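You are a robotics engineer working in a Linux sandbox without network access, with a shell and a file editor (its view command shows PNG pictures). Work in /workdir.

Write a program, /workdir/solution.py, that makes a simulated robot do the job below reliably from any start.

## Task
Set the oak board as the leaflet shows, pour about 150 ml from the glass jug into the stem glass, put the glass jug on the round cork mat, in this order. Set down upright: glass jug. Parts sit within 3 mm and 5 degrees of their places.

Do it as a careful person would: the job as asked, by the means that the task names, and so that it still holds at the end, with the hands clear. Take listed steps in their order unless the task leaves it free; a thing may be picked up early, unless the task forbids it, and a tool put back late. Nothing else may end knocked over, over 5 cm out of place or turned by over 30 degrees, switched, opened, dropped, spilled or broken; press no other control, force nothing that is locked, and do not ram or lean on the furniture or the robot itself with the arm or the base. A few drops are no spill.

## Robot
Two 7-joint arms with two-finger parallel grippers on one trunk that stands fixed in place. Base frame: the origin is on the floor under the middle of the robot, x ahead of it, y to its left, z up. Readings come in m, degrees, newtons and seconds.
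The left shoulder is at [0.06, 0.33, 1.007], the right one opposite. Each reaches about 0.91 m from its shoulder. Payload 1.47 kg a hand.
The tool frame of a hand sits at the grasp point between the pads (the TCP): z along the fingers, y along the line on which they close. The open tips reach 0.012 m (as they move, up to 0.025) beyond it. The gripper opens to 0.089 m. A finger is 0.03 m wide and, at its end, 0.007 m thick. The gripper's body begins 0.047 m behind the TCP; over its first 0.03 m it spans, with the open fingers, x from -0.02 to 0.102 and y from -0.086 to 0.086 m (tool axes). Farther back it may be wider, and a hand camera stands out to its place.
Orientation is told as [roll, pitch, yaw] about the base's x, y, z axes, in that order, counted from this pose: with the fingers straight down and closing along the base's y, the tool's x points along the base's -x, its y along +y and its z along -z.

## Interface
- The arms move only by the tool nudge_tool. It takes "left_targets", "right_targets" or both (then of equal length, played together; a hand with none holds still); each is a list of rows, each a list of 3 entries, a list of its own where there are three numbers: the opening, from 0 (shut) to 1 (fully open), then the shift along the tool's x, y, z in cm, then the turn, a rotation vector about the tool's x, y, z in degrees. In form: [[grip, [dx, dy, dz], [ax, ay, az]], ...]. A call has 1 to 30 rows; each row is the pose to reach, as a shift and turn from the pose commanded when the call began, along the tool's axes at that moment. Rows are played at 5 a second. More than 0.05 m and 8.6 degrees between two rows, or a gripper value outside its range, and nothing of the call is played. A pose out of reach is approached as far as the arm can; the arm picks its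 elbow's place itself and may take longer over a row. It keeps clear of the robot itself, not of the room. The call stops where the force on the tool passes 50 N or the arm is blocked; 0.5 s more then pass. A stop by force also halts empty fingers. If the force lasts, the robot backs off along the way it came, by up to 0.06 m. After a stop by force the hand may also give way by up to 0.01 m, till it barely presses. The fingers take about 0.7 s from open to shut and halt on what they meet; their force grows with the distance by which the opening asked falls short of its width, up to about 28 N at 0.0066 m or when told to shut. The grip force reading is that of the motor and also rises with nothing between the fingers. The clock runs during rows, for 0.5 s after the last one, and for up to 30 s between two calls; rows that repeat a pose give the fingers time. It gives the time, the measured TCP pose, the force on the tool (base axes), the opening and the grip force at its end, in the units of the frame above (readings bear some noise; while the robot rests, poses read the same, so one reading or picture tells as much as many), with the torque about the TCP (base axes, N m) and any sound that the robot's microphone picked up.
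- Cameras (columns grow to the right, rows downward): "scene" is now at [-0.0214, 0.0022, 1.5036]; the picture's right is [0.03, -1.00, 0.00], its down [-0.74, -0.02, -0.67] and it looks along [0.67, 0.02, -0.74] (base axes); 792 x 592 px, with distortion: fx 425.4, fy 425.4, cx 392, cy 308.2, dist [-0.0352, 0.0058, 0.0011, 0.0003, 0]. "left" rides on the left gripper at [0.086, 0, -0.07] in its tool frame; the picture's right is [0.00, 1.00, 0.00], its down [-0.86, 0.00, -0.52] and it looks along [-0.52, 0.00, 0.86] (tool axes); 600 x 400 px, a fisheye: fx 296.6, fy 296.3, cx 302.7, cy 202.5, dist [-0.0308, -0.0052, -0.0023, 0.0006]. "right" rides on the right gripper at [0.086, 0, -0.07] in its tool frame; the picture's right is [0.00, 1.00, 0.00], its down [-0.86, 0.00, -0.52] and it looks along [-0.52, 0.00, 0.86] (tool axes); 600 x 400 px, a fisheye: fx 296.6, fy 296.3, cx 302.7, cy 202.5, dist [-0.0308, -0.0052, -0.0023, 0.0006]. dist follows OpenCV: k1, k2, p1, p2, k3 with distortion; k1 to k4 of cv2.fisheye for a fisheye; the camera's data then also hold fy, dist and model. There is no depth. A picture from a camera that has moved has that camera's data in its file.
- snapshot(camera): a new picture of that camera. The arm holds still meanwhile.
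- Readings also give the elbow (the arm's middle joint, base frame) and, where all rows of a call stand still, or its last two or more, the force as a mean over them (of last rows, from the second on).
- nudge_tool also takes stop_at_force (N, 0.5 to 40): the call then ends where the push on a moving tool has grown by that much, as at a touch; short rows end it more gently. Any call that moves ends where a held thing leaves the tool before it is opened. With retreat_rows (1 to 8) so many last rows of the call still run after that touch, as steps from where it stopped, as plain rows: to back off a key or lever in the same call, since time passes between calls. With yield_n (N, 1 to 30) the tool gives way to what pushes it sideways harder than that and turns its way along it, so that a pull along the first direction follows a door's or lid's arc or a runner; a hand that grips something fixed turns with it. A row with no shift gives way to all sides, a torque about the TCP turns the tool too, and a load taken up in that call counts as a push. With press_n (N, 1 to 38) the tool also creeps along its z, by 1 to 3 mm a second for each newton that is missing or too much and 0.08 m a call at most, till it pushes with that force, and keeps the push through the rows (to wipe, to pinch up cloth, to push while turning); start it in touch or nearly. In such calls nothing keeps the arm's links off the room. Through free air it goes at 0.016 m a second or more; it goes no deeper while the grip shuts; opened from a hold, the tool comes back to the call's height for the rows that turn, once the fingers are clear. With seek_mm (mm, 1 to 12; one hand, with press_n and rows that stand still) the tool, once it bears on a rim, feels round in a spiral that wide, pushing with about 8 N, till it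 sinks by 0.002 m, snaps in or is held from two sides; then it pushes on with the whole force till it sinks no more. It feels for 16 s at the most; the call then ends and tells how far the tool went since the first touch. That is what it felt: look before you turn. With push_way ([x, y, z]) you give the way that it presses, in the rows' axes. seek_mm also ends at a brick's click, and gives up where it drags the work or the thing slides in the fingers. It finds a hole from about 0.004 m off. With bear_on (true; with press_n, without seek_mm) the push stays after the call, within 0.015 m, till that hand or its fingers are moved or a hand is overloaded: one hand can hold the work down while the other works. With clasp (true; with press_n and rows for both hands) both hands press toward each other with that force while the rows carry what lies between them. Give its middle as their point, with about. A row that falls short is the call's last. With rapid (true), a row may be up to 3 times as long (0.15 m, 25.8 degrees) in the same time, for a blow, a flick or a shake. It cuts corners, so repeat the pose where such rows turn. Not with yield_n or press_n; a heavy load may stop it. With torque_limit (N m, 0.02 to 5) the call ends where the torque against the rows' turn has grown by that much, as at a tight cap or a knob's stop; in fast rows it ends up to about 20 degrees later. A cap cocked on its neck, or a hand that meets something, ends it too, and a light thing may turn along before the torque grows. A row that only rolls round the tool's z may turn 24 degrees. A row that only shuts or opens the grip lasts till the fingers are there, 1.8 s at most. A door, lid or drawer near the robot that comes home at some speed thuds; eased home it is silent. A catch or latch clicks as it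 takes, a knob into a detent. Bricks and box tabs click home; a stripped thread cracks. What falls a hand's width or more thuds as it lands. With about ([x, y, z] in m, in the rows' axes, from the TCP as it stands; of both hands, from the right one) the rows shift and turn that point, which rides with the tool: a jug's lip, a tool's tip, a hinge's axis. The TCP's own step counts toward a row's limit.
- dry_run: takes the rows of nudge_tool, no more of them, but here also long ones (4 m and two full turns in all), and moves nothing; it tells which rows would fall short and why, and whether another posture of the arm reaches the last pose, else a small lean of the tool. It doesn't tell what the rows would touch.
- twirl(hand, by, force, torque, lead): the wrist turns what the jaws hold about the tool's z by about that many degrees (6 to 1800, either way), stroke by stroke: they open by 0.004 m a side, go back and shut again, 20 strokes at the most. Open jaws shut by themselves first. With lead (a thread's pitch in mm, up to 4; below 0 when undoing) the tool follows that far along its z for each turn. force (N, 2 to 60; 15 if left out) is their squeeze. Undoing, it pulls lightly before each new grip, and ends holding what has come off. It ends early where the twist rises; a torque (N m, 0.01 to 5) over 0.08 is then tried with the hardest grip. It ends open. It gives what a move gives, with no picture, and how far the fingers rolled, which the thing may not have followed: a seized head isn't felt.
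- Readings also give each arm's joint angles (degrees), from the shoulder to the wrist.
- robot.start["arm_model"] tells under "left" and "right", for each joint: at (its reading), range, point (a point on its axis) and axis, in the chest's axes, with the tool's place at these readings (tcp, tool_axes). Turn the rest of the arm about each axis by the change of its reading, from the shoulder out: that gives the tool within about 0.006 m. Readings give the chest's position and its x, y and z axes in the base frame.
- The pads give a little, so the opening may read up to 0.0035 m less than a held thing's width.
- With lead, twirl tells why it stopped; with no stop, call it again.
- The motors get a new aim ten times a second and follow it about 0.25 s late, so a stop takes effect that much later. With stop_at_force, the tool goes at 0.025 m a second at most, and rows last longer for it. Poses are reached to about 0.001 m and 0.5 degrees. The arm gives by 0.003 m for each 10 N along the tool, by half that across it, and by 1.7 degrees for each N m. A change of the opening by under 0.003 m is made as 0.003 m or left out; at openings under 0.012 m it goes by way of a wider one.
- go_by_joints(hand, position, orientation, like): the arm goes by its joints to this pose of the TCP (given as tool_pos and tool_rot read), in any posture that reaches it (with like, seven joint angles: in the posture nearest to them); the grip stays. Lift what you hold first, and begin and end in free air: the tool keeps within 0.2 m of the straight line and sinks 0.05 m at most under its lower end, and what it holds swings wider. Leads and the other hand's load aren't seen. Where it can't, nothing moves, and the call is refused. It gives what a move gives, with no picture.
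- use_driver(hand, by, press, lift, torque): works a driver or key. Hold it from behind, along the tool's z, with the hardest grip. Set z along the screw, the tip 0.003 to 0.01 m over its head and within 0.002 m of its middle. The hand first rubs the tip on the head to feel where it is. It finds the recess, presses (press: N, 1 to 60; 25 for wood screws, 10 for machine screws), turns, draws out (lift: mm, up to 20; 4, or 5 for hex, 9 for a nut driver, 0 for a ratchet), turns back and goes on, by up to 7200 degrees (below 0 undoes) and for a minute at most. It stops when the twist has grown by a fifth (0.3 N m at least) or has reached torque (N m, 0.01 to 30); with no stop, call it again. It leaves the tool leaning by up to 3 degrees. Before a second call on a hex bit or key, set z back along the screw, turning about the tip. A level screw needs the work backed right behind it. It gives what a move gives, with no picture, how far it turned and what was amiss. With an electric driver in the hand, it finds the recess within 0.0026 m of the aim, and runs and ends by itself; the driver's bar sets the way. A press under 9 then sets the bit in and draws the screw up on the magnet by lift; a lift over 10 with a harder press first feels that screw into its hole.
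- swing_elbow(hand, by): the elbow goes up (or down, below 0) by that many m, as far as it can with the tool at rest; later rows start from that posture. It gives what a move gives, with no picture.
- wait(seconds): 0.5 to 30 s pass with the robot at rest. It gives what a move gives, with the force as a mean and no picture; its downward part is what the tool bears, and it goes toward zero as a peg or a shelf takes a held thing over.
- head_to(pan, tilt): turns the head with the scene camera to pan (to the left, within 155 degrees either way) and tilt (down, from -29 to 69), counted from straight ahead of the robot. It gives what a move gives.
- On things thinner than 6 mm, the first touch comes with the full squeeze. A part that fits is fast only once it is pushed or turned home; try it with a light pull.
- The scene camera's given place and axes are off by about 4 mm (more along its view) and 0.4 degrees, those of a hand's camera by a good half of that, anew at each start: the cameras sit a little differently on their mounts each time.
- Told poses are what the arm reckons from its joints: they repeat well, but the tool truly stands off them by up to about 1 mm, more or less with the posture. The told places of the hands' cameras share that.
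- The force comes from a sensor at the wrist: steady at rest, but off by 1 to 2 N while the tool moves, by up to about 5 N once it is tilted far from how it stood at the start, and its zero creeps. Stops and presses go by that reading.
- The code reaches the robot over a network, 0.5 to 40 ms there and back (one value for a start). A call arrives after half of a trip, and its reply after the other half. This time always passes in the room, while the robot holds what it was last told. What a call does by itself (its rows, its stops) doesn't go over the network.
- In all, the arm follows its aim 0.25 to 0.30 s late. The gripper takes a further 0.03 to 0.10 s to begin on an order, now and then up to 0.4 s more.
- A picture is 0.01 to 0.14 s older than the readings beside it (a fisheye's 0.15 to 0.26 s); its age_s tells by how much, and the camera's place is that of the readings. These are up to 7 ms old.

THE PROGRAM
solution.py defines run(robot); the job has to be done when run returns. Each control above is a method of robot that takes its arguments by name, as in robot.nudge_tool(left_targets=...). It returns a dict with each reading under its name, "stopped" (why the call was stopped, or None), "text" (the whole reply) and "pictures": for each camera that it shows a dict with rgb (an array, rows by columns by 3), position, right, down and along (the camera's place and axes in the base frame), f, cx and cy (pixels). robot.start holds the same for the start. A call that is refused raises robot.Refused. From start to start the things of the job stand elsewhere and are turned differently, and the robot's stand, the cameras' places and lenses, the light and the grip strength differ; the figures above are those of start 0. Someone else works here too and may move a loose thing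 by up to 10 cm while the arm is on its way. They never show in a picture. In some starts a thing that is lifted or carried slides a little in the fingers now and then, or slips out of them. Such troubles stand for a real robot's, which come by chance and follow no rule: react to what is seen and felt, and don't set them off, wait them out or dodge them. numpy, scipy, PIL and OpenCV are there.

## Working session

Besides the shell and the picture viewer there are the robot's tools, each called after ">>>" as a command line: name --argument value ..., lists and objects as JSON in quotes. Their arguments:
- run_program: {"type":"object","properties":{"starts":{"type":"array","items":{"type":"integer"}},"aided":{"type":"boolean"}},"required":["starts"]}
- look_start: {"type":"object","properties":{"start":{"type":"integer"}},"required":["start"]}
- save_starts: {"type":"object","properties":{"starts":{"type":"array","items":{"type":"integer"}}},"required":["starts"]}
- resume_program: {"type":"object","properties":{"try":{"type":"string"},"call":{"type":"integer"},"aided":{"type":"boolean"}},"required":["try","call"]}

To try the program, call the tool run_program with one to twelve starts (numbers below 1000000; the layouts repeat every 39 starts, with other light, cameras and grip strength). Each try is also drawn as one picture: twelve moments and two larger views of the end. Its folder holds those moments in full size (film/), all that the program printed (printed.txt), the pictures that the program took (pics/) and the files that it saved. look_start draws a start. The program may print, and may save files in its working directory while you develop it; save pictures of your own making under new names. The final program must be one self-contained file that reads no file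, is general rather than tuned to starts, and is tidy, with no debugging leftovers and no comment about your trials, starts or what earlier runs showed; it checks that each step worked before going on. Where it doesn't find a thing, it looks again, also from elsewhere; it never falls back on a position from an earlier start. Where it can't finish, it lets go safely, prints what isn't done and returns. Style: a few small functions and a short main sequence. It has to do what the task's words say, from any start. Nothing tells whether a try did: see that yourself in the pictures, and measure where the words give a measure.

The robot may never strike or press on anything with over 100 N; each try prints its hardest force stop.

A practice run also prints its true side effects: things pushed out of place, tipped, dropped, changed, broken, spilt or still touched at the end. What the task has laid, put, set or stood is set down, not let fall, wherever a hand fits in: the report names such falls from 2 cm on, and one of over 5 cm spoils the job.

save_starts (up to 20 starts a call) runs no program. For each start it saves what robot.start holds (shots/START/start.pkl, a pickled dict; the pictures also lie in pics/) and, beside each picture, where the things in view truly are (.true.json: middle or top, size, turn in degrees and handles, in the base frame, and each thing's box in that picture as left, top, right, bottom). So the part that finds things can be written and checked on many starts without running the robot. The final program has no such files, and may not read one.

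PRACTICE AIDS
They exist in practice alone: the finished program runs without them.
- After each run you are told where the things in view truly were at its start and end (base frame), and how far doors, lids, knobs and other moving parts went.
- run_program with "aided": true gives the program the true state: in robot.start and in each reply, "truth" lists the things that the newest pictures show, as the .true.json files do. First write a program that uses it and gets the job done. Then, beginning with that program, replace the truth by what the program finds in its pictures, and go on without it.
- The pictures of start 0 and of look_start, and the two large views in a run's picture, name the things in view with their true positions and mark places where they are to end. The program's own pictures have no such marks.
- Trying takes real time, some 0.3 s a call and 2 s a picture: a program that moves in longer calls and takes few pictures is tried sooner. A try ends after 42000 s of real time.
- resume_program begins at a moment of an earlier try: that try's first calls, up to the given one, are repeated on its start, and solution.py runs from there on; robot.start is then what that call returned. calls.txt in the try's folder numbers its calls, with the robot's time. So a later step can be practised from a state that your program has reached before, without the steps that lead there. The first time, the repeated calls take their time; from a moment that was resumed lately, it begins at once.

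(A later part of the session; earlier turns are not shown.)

```bash
cd /workdir && cat src/38_things.py src/40_table.py
```

```text
# ---------------------------------------------------------------- the things of the job

TABLE, BOARD_TOP, HOLE_DEPTH = 0.74, 0.024, 0.014
HOLES = {"sesame jar": (0, 40, 41), "hemp jar": (62, 40, 41), "chia jar": (124, 40, 41), "goji dish": (112, -34, 55),
         "strawberry": (50, -38, 33.5), "scoop": (-4, -38, 13), "glass": (-100, 0, 69.75),
         "red straw": (-44, 56, 8.9), "green straw": (-44, -56, 8.9)}  # x, y and width in mm, as on the leaflet
LEVEL = np.array([1, 1, 0.02, 0.02, 0.02, 1])  # share of the leeway that a thing has as it slides on the table
Grips = namedtuple("Grips", "width tools")


def grips(width, heights, pitches, inset, aside=0.0):
    """Tool poses in a thing's frame: its axis, at those heights, lies inset behind the fingertips."""
    height, pitch, flip = grid(heights, pitches, (0, 180))
    return Grips(width, shift(z=height) @ hand_turn(0, pitch) @ shift(aside, 0, inset - tip_reach(width)) @ turn("z", flip))


def drum(radius, bottom, top):
    return Solid(shift(z=(bottom + top) / 2), (radius, (top - bottom) / 2))


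def slab(width, depth, height):
    return Solid(shift(z=height / 2), (width / 2, depth / 2, height / 2))


class Thing:
    """Something on the table. Its frame is at its foot, with z along its axis.

    rests: the ways it can lie, as (tilt, height of its middle, number of headings to try).
    leeway: how far a guess of its pose may be off (m and degrees). props: where along it small stands hold it up.
    holds: the grips, best kind first. squeezes: by how much less than its width to shut. wobble: the tilt from which it rights itself.
    ends: its frames that look alike. drop: how far above its seat it may be let go. play: how far from its seat it may show.
    plain: the share of its outline that shows at the least in close views.
    """
    leeway, props, squeezes, wobble = (0.004, 0.004, 0.004, 6, 6, 6), (), (FULL_OPENING,), 5
    ends, drop, play, plain = np.eye(4)[None], 0.0, 0.003, 0.37

    def __init__(self, name):
        self.name, self.pose = name, None

    def solids(self):
        return [] if self.pose is None else [Solid(self.pose @ part.pose, part.half) for part in self.body]

    def balls(self):
        radius = max(part.half[0] for part in self.body)
        return np.array([(0, 0, z, 1.1 * radius) for z in np.linspace(0.7 * radius, self.height - 0.7 * radius, 9)])

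    def middle(self, poses):
        return (poses @ shift(z=self.height / 2))[..., :3, 3]

    def nudged(self, poses, x):
        middle = self.middle(poses)
        return pose(place=middle) @ nudge_of(x) @ pose(place=-middle) @ poses

    def fit(self, views, guess, spans=NARROW, loose=1.0):
        """The pose near the guess whose outline lies on the edges, and the share of the outline that does."""
        x, share = align([(view, self.shape) for view in views],
                         lambda x, view, _: inv(view.pose) @ self.nudged(guess, x), np.multiply(self.leeway, loose), spans)
        return self.nudged(guess, x), share

    def score(self, views, poses):
        return likeness(self.shape, views, poses)

    def ways(self):
        """All ways to rest, with the middle over the origin."""
        return np.concatenate([shift(z=middle) @ turn("z", np.arange(count) * 360 / count) @ turn("y", tilt)
                               for tilt, middle, count in self.rests]) @ shift(z=-self.height / 2)

    def search(self, views, spots, hunches=np.zeros((0, 4, 4))):
        """The best fit among the hunches and all ways to rest on the spots."""
        poses = (pose(place=spots)[:, None] @ self.ways()).reshape(-1, 4, 4)
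        for count, keep in ((6, 30000), (18, 5000)):
            poses = poses[np.argsort(-likeness(self.shape, views, poses, count))[:keep]]
        poses = poses[np.argsort(-self.score(views, poses))[:1000]]
        marks = np.hstack([self.middle(poses), 0.02 * poses[:, :3, 2], 0.02 * poses[:, :3, 0]])
        poses = poses[~np.tril(norm(marks - marks[:, None], axis=-1) < 0.02, -1).any(1)][:24]
        dice = np.random.default_rng(0)
        for size in (0.9, 0.7, 0.5, 0.4, 0.3):
            tries = self.nudged(poses, dice.normal(0, self.leeway, (30, 1, 6)) * LEVEL * np.linspace(0, size, 30)[:, None, None])
            poses = tries[likeness(self.shape, views, tries).argmax(0), np.arange(len(poses))]
        return max((self.fit(views, guess) for guess in (*poses, *hunches)),
                   key=lambda fit: self.score(views, fit[0]) * fit[1])

    def study(self, views):
        """Take from close views what a plain fit doesn't tell."""
        if tilt_of(self.pose) < self.wobble:
            self.pose, _ = self.fit(views, upright(self.pose @ shift(z=self.height / 2)) @ shift(z=-self.height / 2),
                                    loose=(1, 1, 1, 0.01, 0.01, 0.01))


class Flat(Thing):
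    leeway = (0.005, 0.005, 0.0005, 0.1, 0.1, 2)

    def seats(self, thing):
        """Whether the thing is at its place."""
        return norm(thing.middle(thing.pose) - thing.middle(self.seat(thing))) < thing.play and tilt_of(thing.pose) < 4.5

    def hole(self, thing):
        """The middle of the rim and the radius of the hole that takes the thing, if there is one."""
        if thing.name in HOLES:
            return self.seat(thing)[:3, 3] + (0, 0, HOLE_DEPTH), HOLES[thing.name][2] / 2000


class Board(Flat):
    height, rests, body = BOARD_TOP, [(0, BOARD_TOP / 2, 60)], [slab(0.32, 0.16, BOARD_TOP)]
    rims = [(*circle(width / 2000, BOARD_TOP, (x / 1000, y / 1000)), DARKER) for x, y, width in HOLES.values()]
    shape = Drawing([(*oblong(shift(z=BOARD_TOP), 0.32, 0.16), (3, 0, -6))] * 2 + rims)

    def seat(self, part):
        """Where the part ends; its x points to the board's front edge."""
        x, y, _ = np.divide(HOLES[part.name], 1000)
        return self.pose @ shift(x, y, BOARD_TOP - HOLE_DEPTH) @ turn("z", -90)


class GreyMat(Flat):
    height, rests, body = 0.008, [(0, 0.004, 31)], [slab(0.24, 0.26, 0.008)]
    shape = Drawing([(*oblong(shift(z=0.006), 0.24, 0.26), GREYER)])


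class CorkMat(Flat):
    height, rests, body = 0.008, [(0, 0.004, 1)], [drum(0.06, 0, 0.008)]
    shape = Drawing([(*circle(0.061, 0.004), WARMER)], faint=0.03)

    def seat(self, _):
        return self.pose @ shift(z=self.height)


class Leaflet(Thing):
    leeway, sheet = Flat.leeway, shift(z=0.003) @ turn("x", 60.5) @ shift(y=0.15)
    height, rests, shape = 0, [(0, 0, 60)], Drawing([(*oblong(sheet, 0.42, 0.3), PALER)])
    body = [Solid(sheet, (0.22, 0.16, 0.01)), Solid(shift(0, 0.12, 0.06), (0.21, 0.06, 0.06))]


class Jar(Thing):
    height, rests, body = 0.0845, [(0, 0.042, 1), (90, 0.02, 18)], [drum(0.02, 0, 0.0845)]
    holds, plain = [grips(0.04, (0.05, 0.062), range(-45, 91, 15), 0.007)], 0.25
    labels = {"sesame jar": (PALER, (0.05, 0.2, 0.38)), "hemp jar": (GREENER, (-0.4, -0.03, -0.05)),
              "chia jar": (DARKER, (-0.68, -0.48, -0.16))}  # contrast to the background, log colour over the cork's

    def __init__(self, name):
        super().__init__(name)
        self.shape = Lathe([([(29, 20.2), (57, 20.2)], self.labels[name][0], LINE, LINE),
                            ([(68, 16.6), (84.5, 17.7)], WARMER, LINE, CAP), ([(11, 16.6), (27, 16.6)], ANY, LINE, OPEN)])
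        inside, outside, contrasts = self.shape.probes
        own = np.arange(len(inside)) % 6 < 2  # these set the glass against the jar's own cork, whatever lies behind
        outside[own], contrasts[own] = inside[own] * (0.9, 0.9, 0) + (0, 0, 0.078), (-4, 0, 4)
        inside[own, 2] = np.resize([0.05, 0.05, 0.02, 0.02, 0.06, 0.06], own.sum())

    def score(self, views, poses):
        """Nothing counts where the label is more like another jar's."""
        points, tint, seen = self.shape.probes[0], 0.0, 1e-6
        for view in views:
            pixels = view.project(carry(self.shape.facing(poses, view.pose[:3, 3]), points))
            colours, free = sample(view.soft, pixels), sample(view.free, pixels).mean(-1, keepdims=True) > 0.8
            label, cork = (np.median(colours[..., part, :], -2) for part in (abs(points[:, 2] - 0.043) < 0.014, points[:, 2] > 0.065))
            tint, seen = tint + free * (label - cork), seen + free
        off = (tint / seen)[..., None, :] - [colour for _, colour in self.labels.values()]
        nearest = norm(off - 0.65 * off.mean(-1, keepdims=True), axis=-1).argmin(-1)
        return super().score(views, poses) * (nearest == list(self.labels).index(self.name))


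class Dish(Thing):
    height, rests, body = 0.044, [(0, 0.022, 1), (14, 0.023, 6)], [drum(0.027, 0, 0.044)]
    holds = [grips(0.054, (0.031, 0.038), range(45, 91, 15), 0.008)]
    shape = Lathe([([(4, 23.6), (39, 23.6)], 1.5 * REDDER, LINE, OPEN), ([(0, 27), (44, 27)], ANY, CAP, CAP)], 0.05)


class Strawberry(Thing):
    height, rests = 0.027, [(0, 0.0135, 1), (45, 0.015, 8), (120, 0.012, 8)]
    body = [drum(0.0145, 0, 0.012), drum(0.0125, 0.012, 0.027)]
    leeway, squeezes = (0.004, 0.004, 0.004, 25, 25, 25), np.arange(0.0005, 0.0031, 0.0005)
    wobble, drop, play = 20, 0.018, 0.004
    holds = [grips(0.029, (0.008, 0.01), range(-45, 91, 15), 0.004, 0.008), grips(0.025, (0.017,), (90,), 0.001)]
    shape = Lump([([(-0.6, 9.7), (0, 10.5), (2, 12.5), (4, 13.6), (7, 14.2), (12, 13.4), (15.5, 12), (19, 10), (22, 7.7),
                    (25, 4.9), (26.5, 2.6), (27.1, 0.5)], REDDER / 2.2, OPEN, OPEN)], step=0.0005)

    def search(self, views, *where):
        """It is nearly round, so every way that it may lie is fitted."""
        centre = (super().search(views, *where)[0] @ shift(z=0.011))[:3, 3]
        guesses = pose(rotvec_of(self.ways()), centre) @ shift(z=-0.011)
        return max((self.fit(views, guess) for guess in guesses), key=lambda fit: sharpness(self.shape, views, fit[0]))


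class Scoop(Thing):
    """The half-open bowl faces along its x."""
    height, rests, body = 0.092, [(95, 0.013, 30)], [drum(0.006, 0, 0.058), drum(0.01, 0.058, 0.092)]
    holds = [grips(0.012, (0.032, 0.036, 0.04), range(15, 66, 10), 0.006, -0.009),
             grips(0.012, (0.03, 0.04), range(15, 66, 10), 0.004, -0.015)]
    props, plain, top = (0.015, 0.05), 0.5, grips(0.0204, (0.084,), range(45, 91, 15), 0.007)
    shape = Lathe([([(0, 6), (57, 6), (61, 7.3), (64, 10), (79, 10.2), (92, 9)], (1, 1.5, -0.7), CAP, OPEN)])
    shape.sides[:, 3:] = shape.rings[:, 8:] = ANY  # its colour helps to find it on a mat, but not against the board
    arc = carry(turn("z", np.arange(60, 301, 30)), np.array([(0.009, 0, 0.092)]))[:, 0]
    cut = np.array([(5.2, 8.2, 65), (5.3, 8.8, 79), (4.6, 7.7, 92)]) / 1000
    lip = Drawing([(*polyline(arc, 0.0005), ANY), (*polyline(cut, 0.001), ANY), (*polyline(cut * (1, -1, 1), 0.001), ANY)], 0.15)

    def study(self, views):
        self.pose = max(self.pose @ turn("z", np.arange(0, 360, 1.5)), key=lambda spun: sharpness(self.lip, views, spun))


class Glass(Thing):
    height, rests = 0.17, [(0, 0.085, 1)]
    body = [drum(0.035, 0, 0.004), drum(0.005, 0, 0.072), drum(0.027, 0.072, 0.085), drum(0.0345, 0.085, 0.17)]
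    holds = [grips(0.01, (0.042, 0.05), (15, 25, 35), 0.012), grips(0.069, (0.115,), range(15, 76, 15), 0.012)]
    bowl = np.array([(75.6, 14.6), (79, 21), (88, 28.5), (98, 32.4), (110, 34.3), (122, 34.7), (134, 34.4), (146, 33.4), (170, 31.5)])
    shape = Lathe([(bowl, GLASSY, OPEN, OPEN), ([(12, 4.8), (68, 4.8)], GLASSY, OPEN, OPEN),
                   ([(1.3, 34.4), (2, 34.4)], ANY, RIM, OPEN)], 0.02)
    inside = np.array([(74, 4), (75.5, 11), (78, 17), (82, 22.2), (88, 26.6), (98, 30.6), (110, 32.6), (122, 33), (134, 32.7), (170, 29.9)])

    def filling(self, view):
        """The millilitres in it: the surface shows as a sharp ring near where the pink ends at both sides."""
        z = np.arange(74, 170, 0.25)
        radius = np.interp(z, *self.inside.T)
        sides = np.column_stack([0 * z, 0.85 * radius, z]) * [[(1, 1, 1)], [(1, -1, 1)]] / 1000
        pink = sample(view.soft, view.project(carry(self.shape.facing(self.pose, view.pose[:3, 3]), sides))) @ PINKER > 0.5
        rough = np.argmax(np.cumsum(pink.mean(0) - 0.4))
        level = max(range(len(z))[max(0, rough - 16):rough + 6],
                    key=lambda i: sharpness(Drawing([(*circle(radius[i] / 1000, z[i] / 1000), ANY)], 0.3), [view], self.pose))
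        return np.pi * np.sum(radius[:level] ** 2) * 0.25 / 1000


class Straw(Thing):
    height, rests, body = 0.19, [(90, 0.01, 25)], [drum(0.004, 0, 0.19)]
    holds = [grips(0.008, (0.05, 0.065, 0.08), range(10, 61, 10), 0.0065, -0.009),
             grips(0.008, (0.1, 0.12, 0.175), range(10, 81, 10), 0.0065, -0.009),
             grips(0.008, (0.06, 0.09, 0.12), range(10, 61, 10), 0.003, -0.015)]
    leeway, props, plain = (0.003, 0.003, 0.004, 2, 2, 2), (0.042, 0.148), 0.3
    squeezes = (0.0008, 0.001, 0.001, 0.0011, 0.0012, 0.0013, 0.0014)
    ends = shift(z=(0, height)) @ turn("x", (0, 180))

    def __init__(self, name, colour):
        super().__init__(name)
        borders = np.r_[0, (11.4 + 15.2 * np.arange(12)[:, None] + (-2.65, 2.65)).ravel(), 190]
        self.shape = Lathe([([(a, 4), (b, 4)], colour, LINE, LINE) for a, b in borders.reshape(-1, 2)])

    def fit(self, views, guess, spans=NARROW, loose=1.0):
        """The stripes repeat, so with several views a fit is also slid along itself."""
        slid = super().fit(views, guess, spans, loose)[0] @ shift(z=np.arange(-40, 41) / 1000 * (len(views) > 1))
        return super().fit(views, slid[np.argmax(self.score(views, slid))], (2, 1.2, 1.2), loose)

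    def study(self, views):
        self.pose = min(self.pose @ self.ends, key=tilt_of)


class Jug(Thing):
    """The spout points along its x."""
    height, rests = 0.12, [(0, 0.06, 1)]
    handle = np.array([(-41, 0, 104), (-60, 0, 103), (-67.5, 0, 95), (-68.3, 0, 52), (-65, 0, 42), (-58, 0, 38), (-39, 0, 29.5)]) / 1000
    body = [drum(0.036, 0, 0.12), drum(0.038, 0.1, 0.12), Solid(shift(0.038, 0, 0.112), (0.01,)),
            *(Solid(pose(place=point), (0.0065,)) for point in polyline(handle, 0.006)[0])]
    holds = [grips(0.072, (0.05, 0.068), (5, 15, 25), 0.012), grips(0.074, (0.09, 0.1), range(45, 91, 15), 0.012)]
    shape = Lathe([([(4, 31.5), (60, 33.2)], 1.5 * REDDER, LINE, OPEN), ([(85, 36.7), (118, 37.9)], GLASSY, OPEN, OPEN)], 0.03)

    def balls(self):
        return np.vstack([super().balls(), np.insert(self.handle, 3, 0.01, 1)])

    def study(self, views):
        """The handle shows as two thin bright lines."""
        super().study(views)
        spun, shine = self.pose @ turn("z", np.arange(360)), 0.0
        points, tangents = polyline(self.handle, 0.002)
        middles, along = carry(spun, points), carry(pose(rotvec_of(spun)), tangents)
        for view in views:
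            aside = np.multiply.outer((1, -1), unit(np.cross(along, middles - view.pose[:3, 3])))
            inner, on, outer = (sample(view.soft, view.project(middles + r * aside)) @ GLASSY for r in (0.0023, 0.0053, 0.0083))
            ridge = np.clip(np.minimum(on - outer, on - inner + 0.1), -0.1, 0.3)
            shine = shine + np.mean(ridge * sample(view.free, view.project(middles)), (0, 2))
        self.pose = spun[np.argmax(shine)]


# ---------------------------------------------------------------- keeping track of the table

class Table:
    """The robot's picture of what stands where."""

    def __init__(self, robot):
        self.robot, self.arms = robot, [Arm(robot, "left"), Arm(robot, "right")]
        self.board, self.leaflet, self.cork = Board("board"), Leaflet("leaflet"), CorkMat("cork mat")
        self.mats = [GreyMat("left mat"), GreyMat("right mat")]
        self.scoop, self.glass, self.jug = Scoop("scoop"), Glass("glass"), Jug("jug")
        self.parts = [Jar("sesame jar"), Jar("hemp jar"), Jar("chia jar"), Dish("goji dish"), Strawberry("strawberry"),
                      self.scoop, self.glass, Straw("red straw", REDDER), Straw("green straw", GREENER)]
        self.flats, self.loose = [*self.mats, self.cork, self.board], [self.jug, *self.parts]
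        self.props, self.head_error = [], np.eye(4)

    def other(self, arm):
        return self.arms[arm is self.arms[0]]

    def holder(self, thing):
        return next((arm for arm in self.arms if arm.held is thing), None)

    def nearest(self, place):
        """The arm on that side, unless it is busy."""
        return min(self.arms, key=lambda arm: (arm.held is not None, -arm.outward * place[1]))

    def standing(self):
        """The loose things that are neither held nor in the board."""
        return [thing for thing in self.loose if thing.pose is not None and not self.holder(thing)
                and (thing is self.jug or not self.board.seats(thing))]

    def floor(self):
        return [Solid(shift(1.2, 0, TABLE - 0.2), (1, 1, 0.2)), *self.props, *(s for flat in self.flats for s in flat.solids())]

    def uprights(self, *without):
        return [solid for thing in (self.leaflet, *self.loose) if thing not in without and not self.holder(thing)
                for solid in thing.solids()]

    def solids(self, arm):
        """All that an arm has to keep clear of. Tall things that aren't found yet count with all the room they may take,
        and things that stand loose get a wide berth."""
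        unknown = [solid for thing, solid in ((self.glass, Solid(shift(0.8, 0, TABLE), (0.55, 1, 0.18))),
                                              (self.leaflet, Solid(shift(1, 0, TABLE), (0.38, 0.4, 0.28)))) if thing.pose is None]
        berths = [Solid(pose(place=middle), (0.1, middle[2] - TABLE - 0.018), True)
                  for middle in (thing.middle(thing.pose) for thing in self.standing())]
        return self.floor() + self.uprights() + self.other(arm).solids() + unknown + berths

    def spots(self, centre, radius, thing, step=0.008):
        """Points on whatever is the ground round the centre, where nothing else stands."""
        across = np.arange(-radius, radius, step)
        spots = np.column_stack(grid(centre[0] + across, centre[1] + across, TABLE))
        spots = spots[(spots[:, 0] > 0.22) & (spots[:, 0] < 1)]
        if thing in self.loose:
            for flat in self.flats:
                spots[clearance(flat.solids(), np.insert(spots, 3, 0.001, 1)[:, None]) < 0, 2] = TABLE + flat.height
            spots = spots[clearance(self.uprights(thing), np.insert(spots + (0, 0, 0.015), 3, 0.004, 1)[:, None]) > 0]
            spots = spots[distance(Solid(self.leaflet.pose @ shift(y=0.2), (0.21, 0.2, 0.1)), spots) > 0.02]
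        return spots

    def parking(self, thing):
        """Some poses in which the thing would rest on a mat with room round it; the cork mat is kept for the jug's end."""
        across, dice = np.linspace(-0.07, 0.07, 7), self.arms[0].dice
        spots = np.vstack([carry(mat.pose, np.column_stack(grid(across, across, mat.height))) for mat in self.mats]
                          + [self.cork.seat(thing)[:3, 3]] * (thing is not self.jug))
        poses = (pose(place=spots)[:, None] @ thing.ways()).reshape(-1, 4, 4)
        poses = poses @ turn("z", dice.uniform(0, 360, len(poses)))
        room = clearance(self.uprights(thing) + self.props, carry_balls(poses, thing.balls()))
        cost = 0.05 * apart(poses, thing.pose)[0] - room + dice.uniform(0, 0.02, len(poses))
        return poses[room > 0.015][np.argsort(cost[room > 0.015])[:60]]

    def find(self, thing, views, centre, radius):
        hunches = [] if thing.pose is None else [thing.pose]
        hunches += [self.board.seat(thing)] if thing in self.parts else []
        placed, share = thing.search(views, self.spots(centre, radius, thing, 0.008 if thing in self.loose else 0.012), hunches)
        found = share > 0.25 and thing.score(views, placed) > 0.35
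        if found:
            riders = [part for part in self.parts if thing is self.board and part.pose is not None and thing.seats(part)]
            thing.pose = placed
            for part in riders:
                part.pose = thing.seat(part)
        return found

    def rest(self, *arms):
        for arm in arms or self.arms:
            arm.rest(self.solids(arm))

    def overview(self):
        self.rest()
        view = View(self.robot.snapshot(camera="scene")["pictures"]["scene"])
        view.pose = view.pose @ self.head_error
        for arm in self.arms:
            arm.mask(view)
        return view

    def look_round(self, spot, reach=0.37, elevations=(58, 58, 58)):
        """Pictures of a spot from several sides."""
        arm, views = self.nearest(spot), []
        self.rest(self.other(arm))
        for elevation in elevations:
            views.append(arm.peek(spot, reach, elevation, self.solids(arm), views))
            self.other(arm).mask(views[-1])
        return views

    def survey(self):
        """Find everything: the board from the head, then each side of it from the hands."""
        self.robot.head_to(pan=0, tilt=52)
        above = self.overview()
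        if not self.find(self.board, [above], (0.65, 0), 0.3):
            self.seek(self.board)
        centre = self.board.pose[:3, 3]
        sides = [centre + (-0.09, 0.35 * arm.outward, 0.03) for arm in self.arms]
        close = [self.look_round(side) for side in sides]
        self.board.pose, _ = self.board.fit(close[0] + close[1], self.board.pose, WIDE)
        error, _ = align([(above, self.board.shape)], lambda x, *_: inv(above.pose @ nudge_of(x)) @ self.board.pose,
                         [0.004] * 3 + [0.4] * 3, WIDE)
        above.pose, self.head_error = above.pose @ nudge_of(error), self.head_error @ nudge_of(error)
        both = [above] + close[0] + close[1]
        where = {self.mats[0]: (close[0], sides[0], 0.2), self.mats[1]: (close[1], sides[1], 0.2),
                 self.leaflet: (both, centre + (0.15, 0, 0), 0.17), self.cork: (both, centre - (0.2, 0, 0), 0.25)}
        for thing in (*where, *self.loose):
            side = int(not isinstance(thing, (Jug, Glass, Straw)))
            if not self.find(thing, *where.get(thing, ([above] + close[side], sides[side], 0.33))):
                self.seek(thing)
            heading = np.degrees(np.arctan2(thing.pose[1, 2], thing.pose[0, 2]))
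            self.props += [Solid(shift(*(thing.pose @ shift(z=z))[:2, 3], TABLE + 0.01) @ turn("z", heading), (0.005, 0.011, 0.01))
                           for z in thing.props]
        return True

    def seek(self, thing):
        """Look for a thing from above: where it was last, then all over the table."""
        last = [] if thing.pose is None else [thing.middle(thing.pose)[:2]]
        for x, y in (*last, (0.55, 0), (0.6, 0.4), (0.6, -0.4)):
            views = self.look_round(np.array([x, y, TABLE + 0.03]))
            if self.find(thing, views + [self.overview()], (x, y), 0.33):
                return
        raise Trouble(f"the {thing.name} is nowhere to be seen")

    def follow(self, thing, views, loose=1.0):
        """Correct a thing's pose from new views. Tells whether they show it there."""
        placed, share = thing.fit(views, thing.pose, WIDE, loose)
        if share > thing.plain:
            thing.pose = placed
        return share > thing.plain

    def bare(self, view, thing):
        """The view without what the other loose things may hide of this one."""
        view = copy(view)
        view.free = view.free.copy()
        for other in self.loose:
            arm = self.holder(other)
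            if other is not thing and other.pose is not None:
                view.hide(carry_balls(arm.tool @ arm.hold if arm else other.pose, other.balls()))
        return view

    def review(self, views):
        """Check that the loose things which these views show from near by are still in their places."""
        for thing in self.standing():
            near = [self.bare(view, thing) for view in views if apart(view.pose, thing.pose)[0] < 0.45]
            near = [view for view in near if view.shows(carry(thing.pose, thing.shape.probes[1])).mean() > 0.8]
            if near:
                placed, share = Thing.fit(thing, near, thing.pose, loose=0.5 * LEVEL)
                if share + likeness(thing.shape, near, placed) < 0.35:
                    raise Trouble(f"the {thing.name} is no longer where it was", thing)

    def anchor(self, views, base):
        """The motion by which the base shows off its place in views of one hand: the error of that hand."""
        sights = [(self.bare(view, base), base.shape) for view in views]
        if sum(len(trace(view, shape, inv(view.pose) @ base.pose)[0]) for view, shape in sights) < 45:
            return np.eye(4)
        x, share = align(sights, lambda x, view, _: inv(view.pose) @ base.pose @ nudge_of(x),
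                         (0.002, 0.002, 0.001, 0.15, 0.15, 0.4), WIDE)
        if share < 0.2 or norm(x[:3]) > 0.007:
            raise Trouble(f"the {base.name} was not seen in its place", base)
        return base.pose @ nudge_of(x) @ inv(base.pose)

    def inspect(self, thing, base=None):
        """Look closely at a thing; near its place on the base, at how it stands to that."""
        for _ in range(3):
            views = self.look_round(thing.middle(thing.pose), 0.14 + thing.height / 2, (35, 35, 65))
            near = base and apart(thing.pose, base.seat(thing))[0] < 0.02
            for view in views if near else ():
                view.pose, view.hole = inv(self.anchor([view], base)) @ view.pose, base.hole(thing)
            seen = self.follow(thing, views)
            if seen and near or self.find(thing, views, thing.middle(thing.pose), 0.05) or seen:
                thing.study(views)
                return self.review(views)
            self.seek(thing)
        raise Trouble(f"the {thing.name} does not show in close views")
```

```bash
cd /workdir && cat src/50_plan.py src/60_job.py
```

```text
# ---------------------------------------------------------------- choosing grips and ways

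SPINS = turn("z", np.arange(0, 360, 15))
BACK, RISE, LIFT = shift(z=-0.06), shift(z=0.07), shift(z=0.12)
Plan = namedtuple("Plan", "cost arm width placed grasp posture")


def way_in(grasps):
    """From above, along the fingers to the grasps, then straight up. Setting down goes the other way."""
    return np.concatenate([[RISE @ grasps @ BACK], steps([RISE @ grasps @ BACK, grasps @ BACK, grasps, LIFT @ grasps], 0.031)])


def way_over(start, end):
    """The corners of a way over the top of all that stands on the board."""
    start, end = np.broadcast_arrays(start, end)
    return [start, *(shift(z=TABLE + 0.31 - low[..., 2, 3]) @ low for low in (start, end)), end]


def appraise(table, arm, thing, width, paths, posture=None):
    """What each path costs (infinite if the arm can't follow it freely), and the posture to begin it in."""
    floor, uprights = table.floor(), table.uprights(thing)
    hand = np.vstack([hand_balls(width + SLACK), hand_balls(width)[[0, 2, 17, 19]]])
    hand[:, 3] += 0.005 * (hand[:, 3] > 0.02)
    cost, starts, live = np.zeros(paths.shape[1]), np.zeros((paths.shape[1], 7)), np.arange(paths.shape[1])
    for step in np.argsort(paths[:, 0, 2, 3]):
        balls = carry_balls(paths[step, live], hand)
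        gap = np.where(clearance(floor, balls, 0.002) > 0.001, clearance(uprights, balls), 0)
        cost[live] = np.maximum(cost[live], (0.03 if step in (0, len(paths) - 1) else 0.012) / np.maximum(gap, 1e-6))
        live = live[gap > 0.003]
    out = np.full(len(cost), np.inf)
    if len(live):
        if posture is None:
            q, reached = arm.chain.postures(paths[0, live], 3)
            posture = q[np.arange(len(q)), np.argmin(np.where(reached, arm.chain.strain(q), np.inf), 1)]
        starts[live] = posture
        trail, good = arm.chain.follow(starts[live], paths[:, live])
        good &= arm.gap(trail[::2], floor + uprights, hand[-7:-4]).min(0) > 0.02
        out[live] = np.where(good, cost[live] + arm.chain.strain(trail).max(0), np.inf)
    return out, starts


def carrying(table, arm, width, grasps, placed, tools):
    """What it costs to carry the jug upright to paths of tool poses (steps by grasps by choices) and along them,
    from where it is placed, or else from where the hand is."""
    first = arm.tool[None, None, None] if placed is None else way_in(placed @ grasps[:, None])
    paths = np.concatenate([first + 0 * tools[0], steps(way_over(first[-1], tools[0]), 0.03, 8), tools])
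    cost, _ = appraise(table, arm, table.jug, width, paths.reshape(len(paths), -1, 4, 4), arm.q if placed is None else None)
    return cost.reshape(len(grasps), -1)


def stand_off(thing, width, grasps):
    """How far over the floor of its hole a thing has to be let go, since the fingers don't fit in."""
    balls = carry_balls(grasps, hand_balls(width))
    return np.clip(HOLE_DEPTH + 0.002 - (balls[..., 2] - balls[..., 3]).min(-1), 0.002, thing.drop)


def setting_down(table, thing, goals, arm, width, grasps, placed=None):
    """For each grasp and goal: what it costs to set the thing down so, and the posture to begin that in."""
    drops = stand_off(thing, width, grasps)[:, None]
    tools = shift(z=drops) @ goals @ grasps[:, None]
    if thing is table.jug:
        return carrying(table, arm, width, grasps, placed, way_in(tools)[::-1]), None
    tools = tools.reshape(-1, 4, 4)
    _, first, back = np.unique(np.round(tools * 2000).astype(int), axis=0, return_index=True, return_inverse=True)
    cost, starts = appraise(table, arm, thing, width, way_in(tools[first])[::-1])
    back = back.reshape(len(grasps), -1)
    return cost[back] + 150 * drops, starts[back]


def pour_poses(glass, headings, tilts):
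    """The jug at these tilts, with its lip over the glass."""
    back, up = np.interp(tilts, (0, 30), (0.06, 0.016)), np.interp(tilts, (30, 45, 60, 85), (0.065, 0.042, 0.029, 0.018))
    tipped = shift(-back, 0, glass.height + up) @ turn("y", tilts) @ shift(-0.045, 0, -Jug.height)
    return pose(place=glass.pose[:3, 3]) @ turn("z", headings) @ tipped[:, None]


def pouring(table, arm, width, grasps, placed=None):
    """For each grasp and heading of the spout: what it costs to pour so and go on to the cork mat, and the heading."""
    jug, headings = table.jug, np.arange(0, 360, 15)
    jugs = pour_poses(table.glass, headings, np.arange(0, 90, 6))
    gap = clearance(table.uprights(jug, table.glass), carry_balls(jugs, jug.balls())).min(0)
    free, steady = gap > 0.008, (np.abs(grasps[:, 1, 1]) < 0.4) & (grasps[:, 2, 2] > -0.55)  # else it swings between the pads
    cost = np.full((len(grasps), free.sum()), np.inf)
    if free.any() and steady.any():
        last = setting_down(table, jug, table.cork.seat(jug) @ SPINS, arm, width, grasps[steady], placed)[0].min(1, keepdims=True)
        tools = jugs[:, None, free] @ grasps[steady, None]
        cost[steady] = carrying(table, arm, width, grasps[steady], placed, tools) + 0.012 / gap[free] + 0.3 * last
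    return cost, headings[free]


def grasps_of(thing, placed, hold):
    """The grips from all sides, one of them the top side, without those where the hand meets the thing itself."""
    top = turn("z", np.degrees(np.arctan2(*-placed[2, 1::-1])) * (tilt_of(placed) > 5))
    grasps = (top @ SPINS[:, None] @ hold.tools).reshape(-1, 4, 4)
    free = clearance(thing.body, carry_balls(grasps, hand_balls(hold.width))) > -0.001
    for back in (0, 0.015, 0.03):
        free &= clearance(thing.body, carry_balls(grasps @ shift(z=-back), hand_balls(hold.width + SLACK))) > 0.002
    return grasps[free]


def plan_pick(table, thing, lying, afterwards):
    """The best way to take the thing from where it is lying; afterwards tells what the rest then costs."""
    best = Plan(np.inf, *[None] * 5)
    near = table.nearest(lying[:3, 3])
    for arm, hold in product((near, table.other(near)), thing.holds):
        for placed in lying @ thing.ends:
            grasps = grasps_of(thing, placed, hold)
            cost, starts = appraise(table, arm, thing, hold.width, way_in(placed @ grasps))
            cost += 1.5 * (hold is not thing.holds[0])
            able = np.flatnonzero(cost < best.cost)
            if len(able):
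                cost[able] += afterwards(arm, hold.width, grasps[able], placed)[0].min(1)
                i = np.argmin(cost)
                best = min(best, Plan(cost[i], arm, hold.width, placed, grasps[i], starts[i]), key=lambda plan: plan.cost)
        if best.cost < 4:
            break
    return best


def plan_twist(table, scoop, angle):
    """How to take the standing scoop by the sides of its bowl and turn it by the angle, or a part of it; and the steps of that."""
    width, grasps = scoop.top.width, turn("z", (-15, 0, 15, 165, 180, 195))[:, None] @ scoop.top.tools
    grasps, near = grasps.reshape(-1, 4, 4), table.nearest(scoop.pose[:3, 3])
    for part, arm in product((1, 0.5, 0.25), (near, table.other(near))):
        spun = turn("z", np.linspace(0, part * angle, 2 + int(abs(angle) / 5)))
        tools = scoop.pose @ spun[:, None] @ grasps
        cost, starts = appraise(table, arm, scoop, width, np.concatenate([way_in(tools[0])[:-4], tools, way_in(tools[-1])[-5::-1]]))
        i = np.argmin(cost)
        if np.isfinite(cost[i]):
            return Plan(cost[i], arm, width, scoop.pose, grasps[i], starts[i]), spun
    raise Trouble("no way to turn the scoop")


# ---------------------------------------------------------------- handling

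HOPS = np.array([(0, 0, 0), (0, 0, 0), (0.6, 0, 0), (-0.3, 0.5, 0), (-0.3, -0.5, 0)]) / 1000


def seize(table, thing, plan):
    """Go up to the thing, see that it is still there, and grip it."""
    arm, thing.pose = plan.arm, plan.placed
    table.rest(table.other(arm))
    arm.jump([plan.posture], table.solids(arm))
    arm.grip(plan.width + SLACK)
    arm.move(thing.pose @ plan.grasp @ BACK, stop_at_force=6)
    arm.wait()
    before, views = arm.tool, [arm.look()]
    if not table.follow(thing, views, 0.3 * LEVEL):
        raise Trouble(f"the {thing.name} is no longer where it was", thing)
    table.review(views)
    try:
        arm.move(thing.pose @ plan.grasp, length=0.005, stop_at_force=5)
        arm.close_on(thing, plan.width, plan.grasp)
    except Trouble:
        arm.move(before, length=0.008)
        raise


def take(table, thing, plan):
    seize(table, thing, plan)
    plan.arm.move(shift(z=0.02) @ plan.arm.tool, length=0.004)
    plan.arm.move(LIFT @ thing.pose @ plan.grasp, length=0.012)


def bring(table, arm, goals):
    """Carry the held thing over the goal that comes easiest, and give that; None if the arm reaches none."""
    cost, postures = setting_down(table, arm.held, goals, arm, arm.width, inv(arm.hold)[None])
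    best = np.argmin(cost)
    if np.isinf(cost.min()):
        return None
    if arm.held is table.jug:
        arm.move(*way_over(arm.tool, LIFT @ goals[best] @ inv(arm.hold)), length=0.012, angle=3)
    else:
        arm.jump(postures[:, best], table.solids(arm))
    return goals[best]


def aim(table, arm, goal, base):
    """Come down over the goal, with the hand's camera on the held thing and the base. Gives the goal as it is seen."""
    seen, views = goal, []
    for height in (0.11, 0.06, 0.022):
        arm.move(shift(z=height) @ seen @ inv(arm.hold), length=0.012, stop_at_force=6)
        arm.wait()
        views.append(arm.look())
        arm.check_hold(views[-1])
        seen = table.anchor(views, base) @ goal if base else goal
    return seen


def enter_hole(arm, foot):
    """Dip the held part into its hole; where it meets the rim, try again a little to the side. Tells whether it is in."""
    for spot in foot + carry(turn("z", arm.dice.uniform(0, 360)), HOPS):
        arm.steer(np.r_[spot[:2], arm.foot()[2]])
        arm.steer(spot + (0, 0, HOLE_DEPTH - 0.005), 0.0008, stop_at_force=2.5)
        arm.check_hold(arm.look())
        if arm.foot()[2] < foot[2] + HOLE_DEPTH - 0.0025:
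            return True
        arm.steer(arm.foot() + (0, 0, 0.004))
        arm.check_hold(arm.look())
    return False


def release(arm, goal):
    """Lower the held thing until it bears, and let go."""
    foot = goal[:3, 3] + (0, 0, stand_off(arm.held, arm.width, inv(arm.hold)) - 0.001)
    if all(arm.steer(foot, 0.0012, stop_at_force=force) > short for force, short in ((2, 0.004), (3, 0.014))):
        raise Trouble(f"the {arm.held.name} does not go down")
    let_go(arm, goal)


def let_go(arm, placed):
    """Open the fingers and draw back."""
    arm.held.pose, arm.held = placed, None
    arm.grip(arm.width + SLACK)
    arm.move(arm.tool @ BACK, length=0.008)
    arm.move(RISE @ arm.tool)
    arm.grip(FULL_OPENING)


def set_down(table, arm, goals, base=None):
    """Set the held thing down at one of the goals; precisely, if they lie on a base. Tells whether that worked."""
    goal = bring(table, arm, goals)
    if goal is None:
        return False
    goal = aim(table, arm, goal, base)
    if base is table.board and not arm.held.drop and not enter_hole(arm, goal[:3, 3]):
        arm.move(LIFT @ arm.tool, length=0.012)
        return False
    release(arm, goal)
    return True


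def put_aside(table, arm):
    if not any(set_down(table, arm, spot @ SPINS) for spot in (arm.held.pose, *table.parking(arm.held))):
        raise Trouble(f"no place to put the {arm.held.name} aside")


def fetch(table, thing, afterwards):
    """Take the thing so that the rest can be done. Where it lies badly for that, only set it down in a better way."""
    plan = plan_pick(table, thing, thing.pose, afterwards)
    if plan.arm:
        return take(table, thing, plan)
    for spot in table.parking(thing):
        if plan_pick(table, thing, spot, afterwards).cost < 8:
            goals = spot[None] if thing is table.jug else spot @ SPINS
            plan = plan_pick(table, thing, thing.pose, partial(setting_down, table, thing, goals))
            if plan.arm:
                take(table, thing, plan)
                return set_down(table, plan.arm, goals)
    raise Trouble(f"no way to take the {thing.name}")


# ---------------------------------------------------------------- the job

PORTION, ROUNDS = 150, 12


def put(table, thing, base):
    """One round of putting a thing at its place. Tells whether it is seen to be there."""
    arm = table.holder(thing)
    if arm and not set_down(table, arm, base.seat(thing) @ SPINS, base):
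        put_aside(table, arm)
    table.inspect(thing, base)
    if base.seats(thing):
        return True
    fetch(table, thing, partial(setting_down, table, thing, base.seat(thing) @ SPINS))


def face(table, scoop):
    """One round of setting the scoop and turning it in its hole, from above, until it opens to the front."""
    if not put(table, scoop, table.board):
        return False
    wrong = np.degrees(rotvec_of(inv(scoop.pose) @ table.board.seat(scoop))[2])
    if abs(wrong) < 3:
        return True
    plan, spun = plan_twist(table, scoop, wrong)
    seize(table, scoop, plan)
    plan.arm.move(*(scoop.pose @ spun @ inv(scoop.pose) @ plan.arm.tool))
    let_go(plan.arm, scoop.pose @ spun[-1])


def pour(table):
    """One round of pouring. Tells whether enough is in the glass."""
    jug, glass, arm = table.jug, table.glass, table.holder(table.jug)
    if not arm:
        table.inspect(jug)
        fetch(table, jug, partial(pouring, table))
        return False
    cost, headings = pouring(table, arm, arm.width, inv(arm.hold)[None])
    if np.isinf(cost.min()):
        return put_aside(table, arm)

    def tools(tilts):
        return pour_poses(glass, headings[np.argmin(cost)], tilts)[:, 0] @ inv(arm.hold)

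    watcher = table.other(arm)
    table.rest(watcher)
    arm.move(*way_over(arm.tool, tools([0])[0]), length=0.012, angle=3)
    swept = carry_balls(tools([30, 60, 90]), np.vstack([hand_balls(arm.width)[-7:], arm.load()]))
    view = watcher.peek(glass.pose[:3, 3] + (0, 0, 0.125), 0.19, 12, table.solids(watcher) + as_solids(swept))
    if not table.follow(glass, [view], 0.2 * LEVEL):
        table.inspect(glass)
        return False
    return tip(arm, tools, lambda: glass.filling(watcher.look()))


def tip(arm, tools, filling):
    """Tip the jug step by step, about 8 ml to the degree, until the portion is in the glass; then right it."""
    tilt, lacking = 0, PORTION - filling()
    try:
        while lacking > 3 and tilt < 92:
            tilt, before = max(40, tilt + np.clip(lacking / 14, 0.4, 3)), tilt
            arm.move(*tools(np.linspace(before, tilt, 4 + int(tilt - before) // 2)))
            arm.wait(2.5)
            lacking = PORTION - filling()
    finally:
        if arm.held:
            arm.play(tools(np.linspace(tilt, 0, 25)))
    return lacking < 15


def recover(table, stray):
    """Lift the hands clear, and look for what has strayed."""
    for arm in table.arms:
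        if arm.tool[2, 3] < TABLE + 0.2:
            arm.play(steps([arm.tool, shift(z=TABLE + 0.21 - arm.tool[2, 3]) @ arm.tool], 0.01))
        if not arm.held and arm.opening < FULL_OPENING:
            arm.grip(FULL_OPENING)
    if stray:
        table.seek(stray)


def persist(table, step):
    """Repeat a step until it is done. Tells whether it is."""
    last = None
    for _ in range(ROUNDS):
        try:
            if last:
                recover(table, getattr(last, "stray", None))
            if step():
                return True
            last = None
        except (Trouble, table.robot.Refused) as trouble:
            print(f"Trouble: {trouble}")
            last = trouble
    return False


def clear_hands(table):
    """Set down whatever is still held, and take the arms out of the way."""
    for arm in table.arms:
        if arm.held:
            put_aside(table, arm)
    table.rest()
    return True


def run(robot):
    table = Table(robot)
    job = {"find everything": table.survey,
           **{f"set the {part.name}": partial(put, table, part, table.board) for part in table.parts},
           "pour 150 ml": partial(pour, table),
           "put the jug on the cork mat": partial(put, table, table.jug, table.cork)}
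    job["set the scoop"] = partial(face, table, table.scoop)
    while job and persist(table, next(iter(job.values()))):
        del job[next(iter(job))]
    persist(table, partial(clear_hands, table))
    print("Not done: " + ", ".join(job) if job else "Done.")
```

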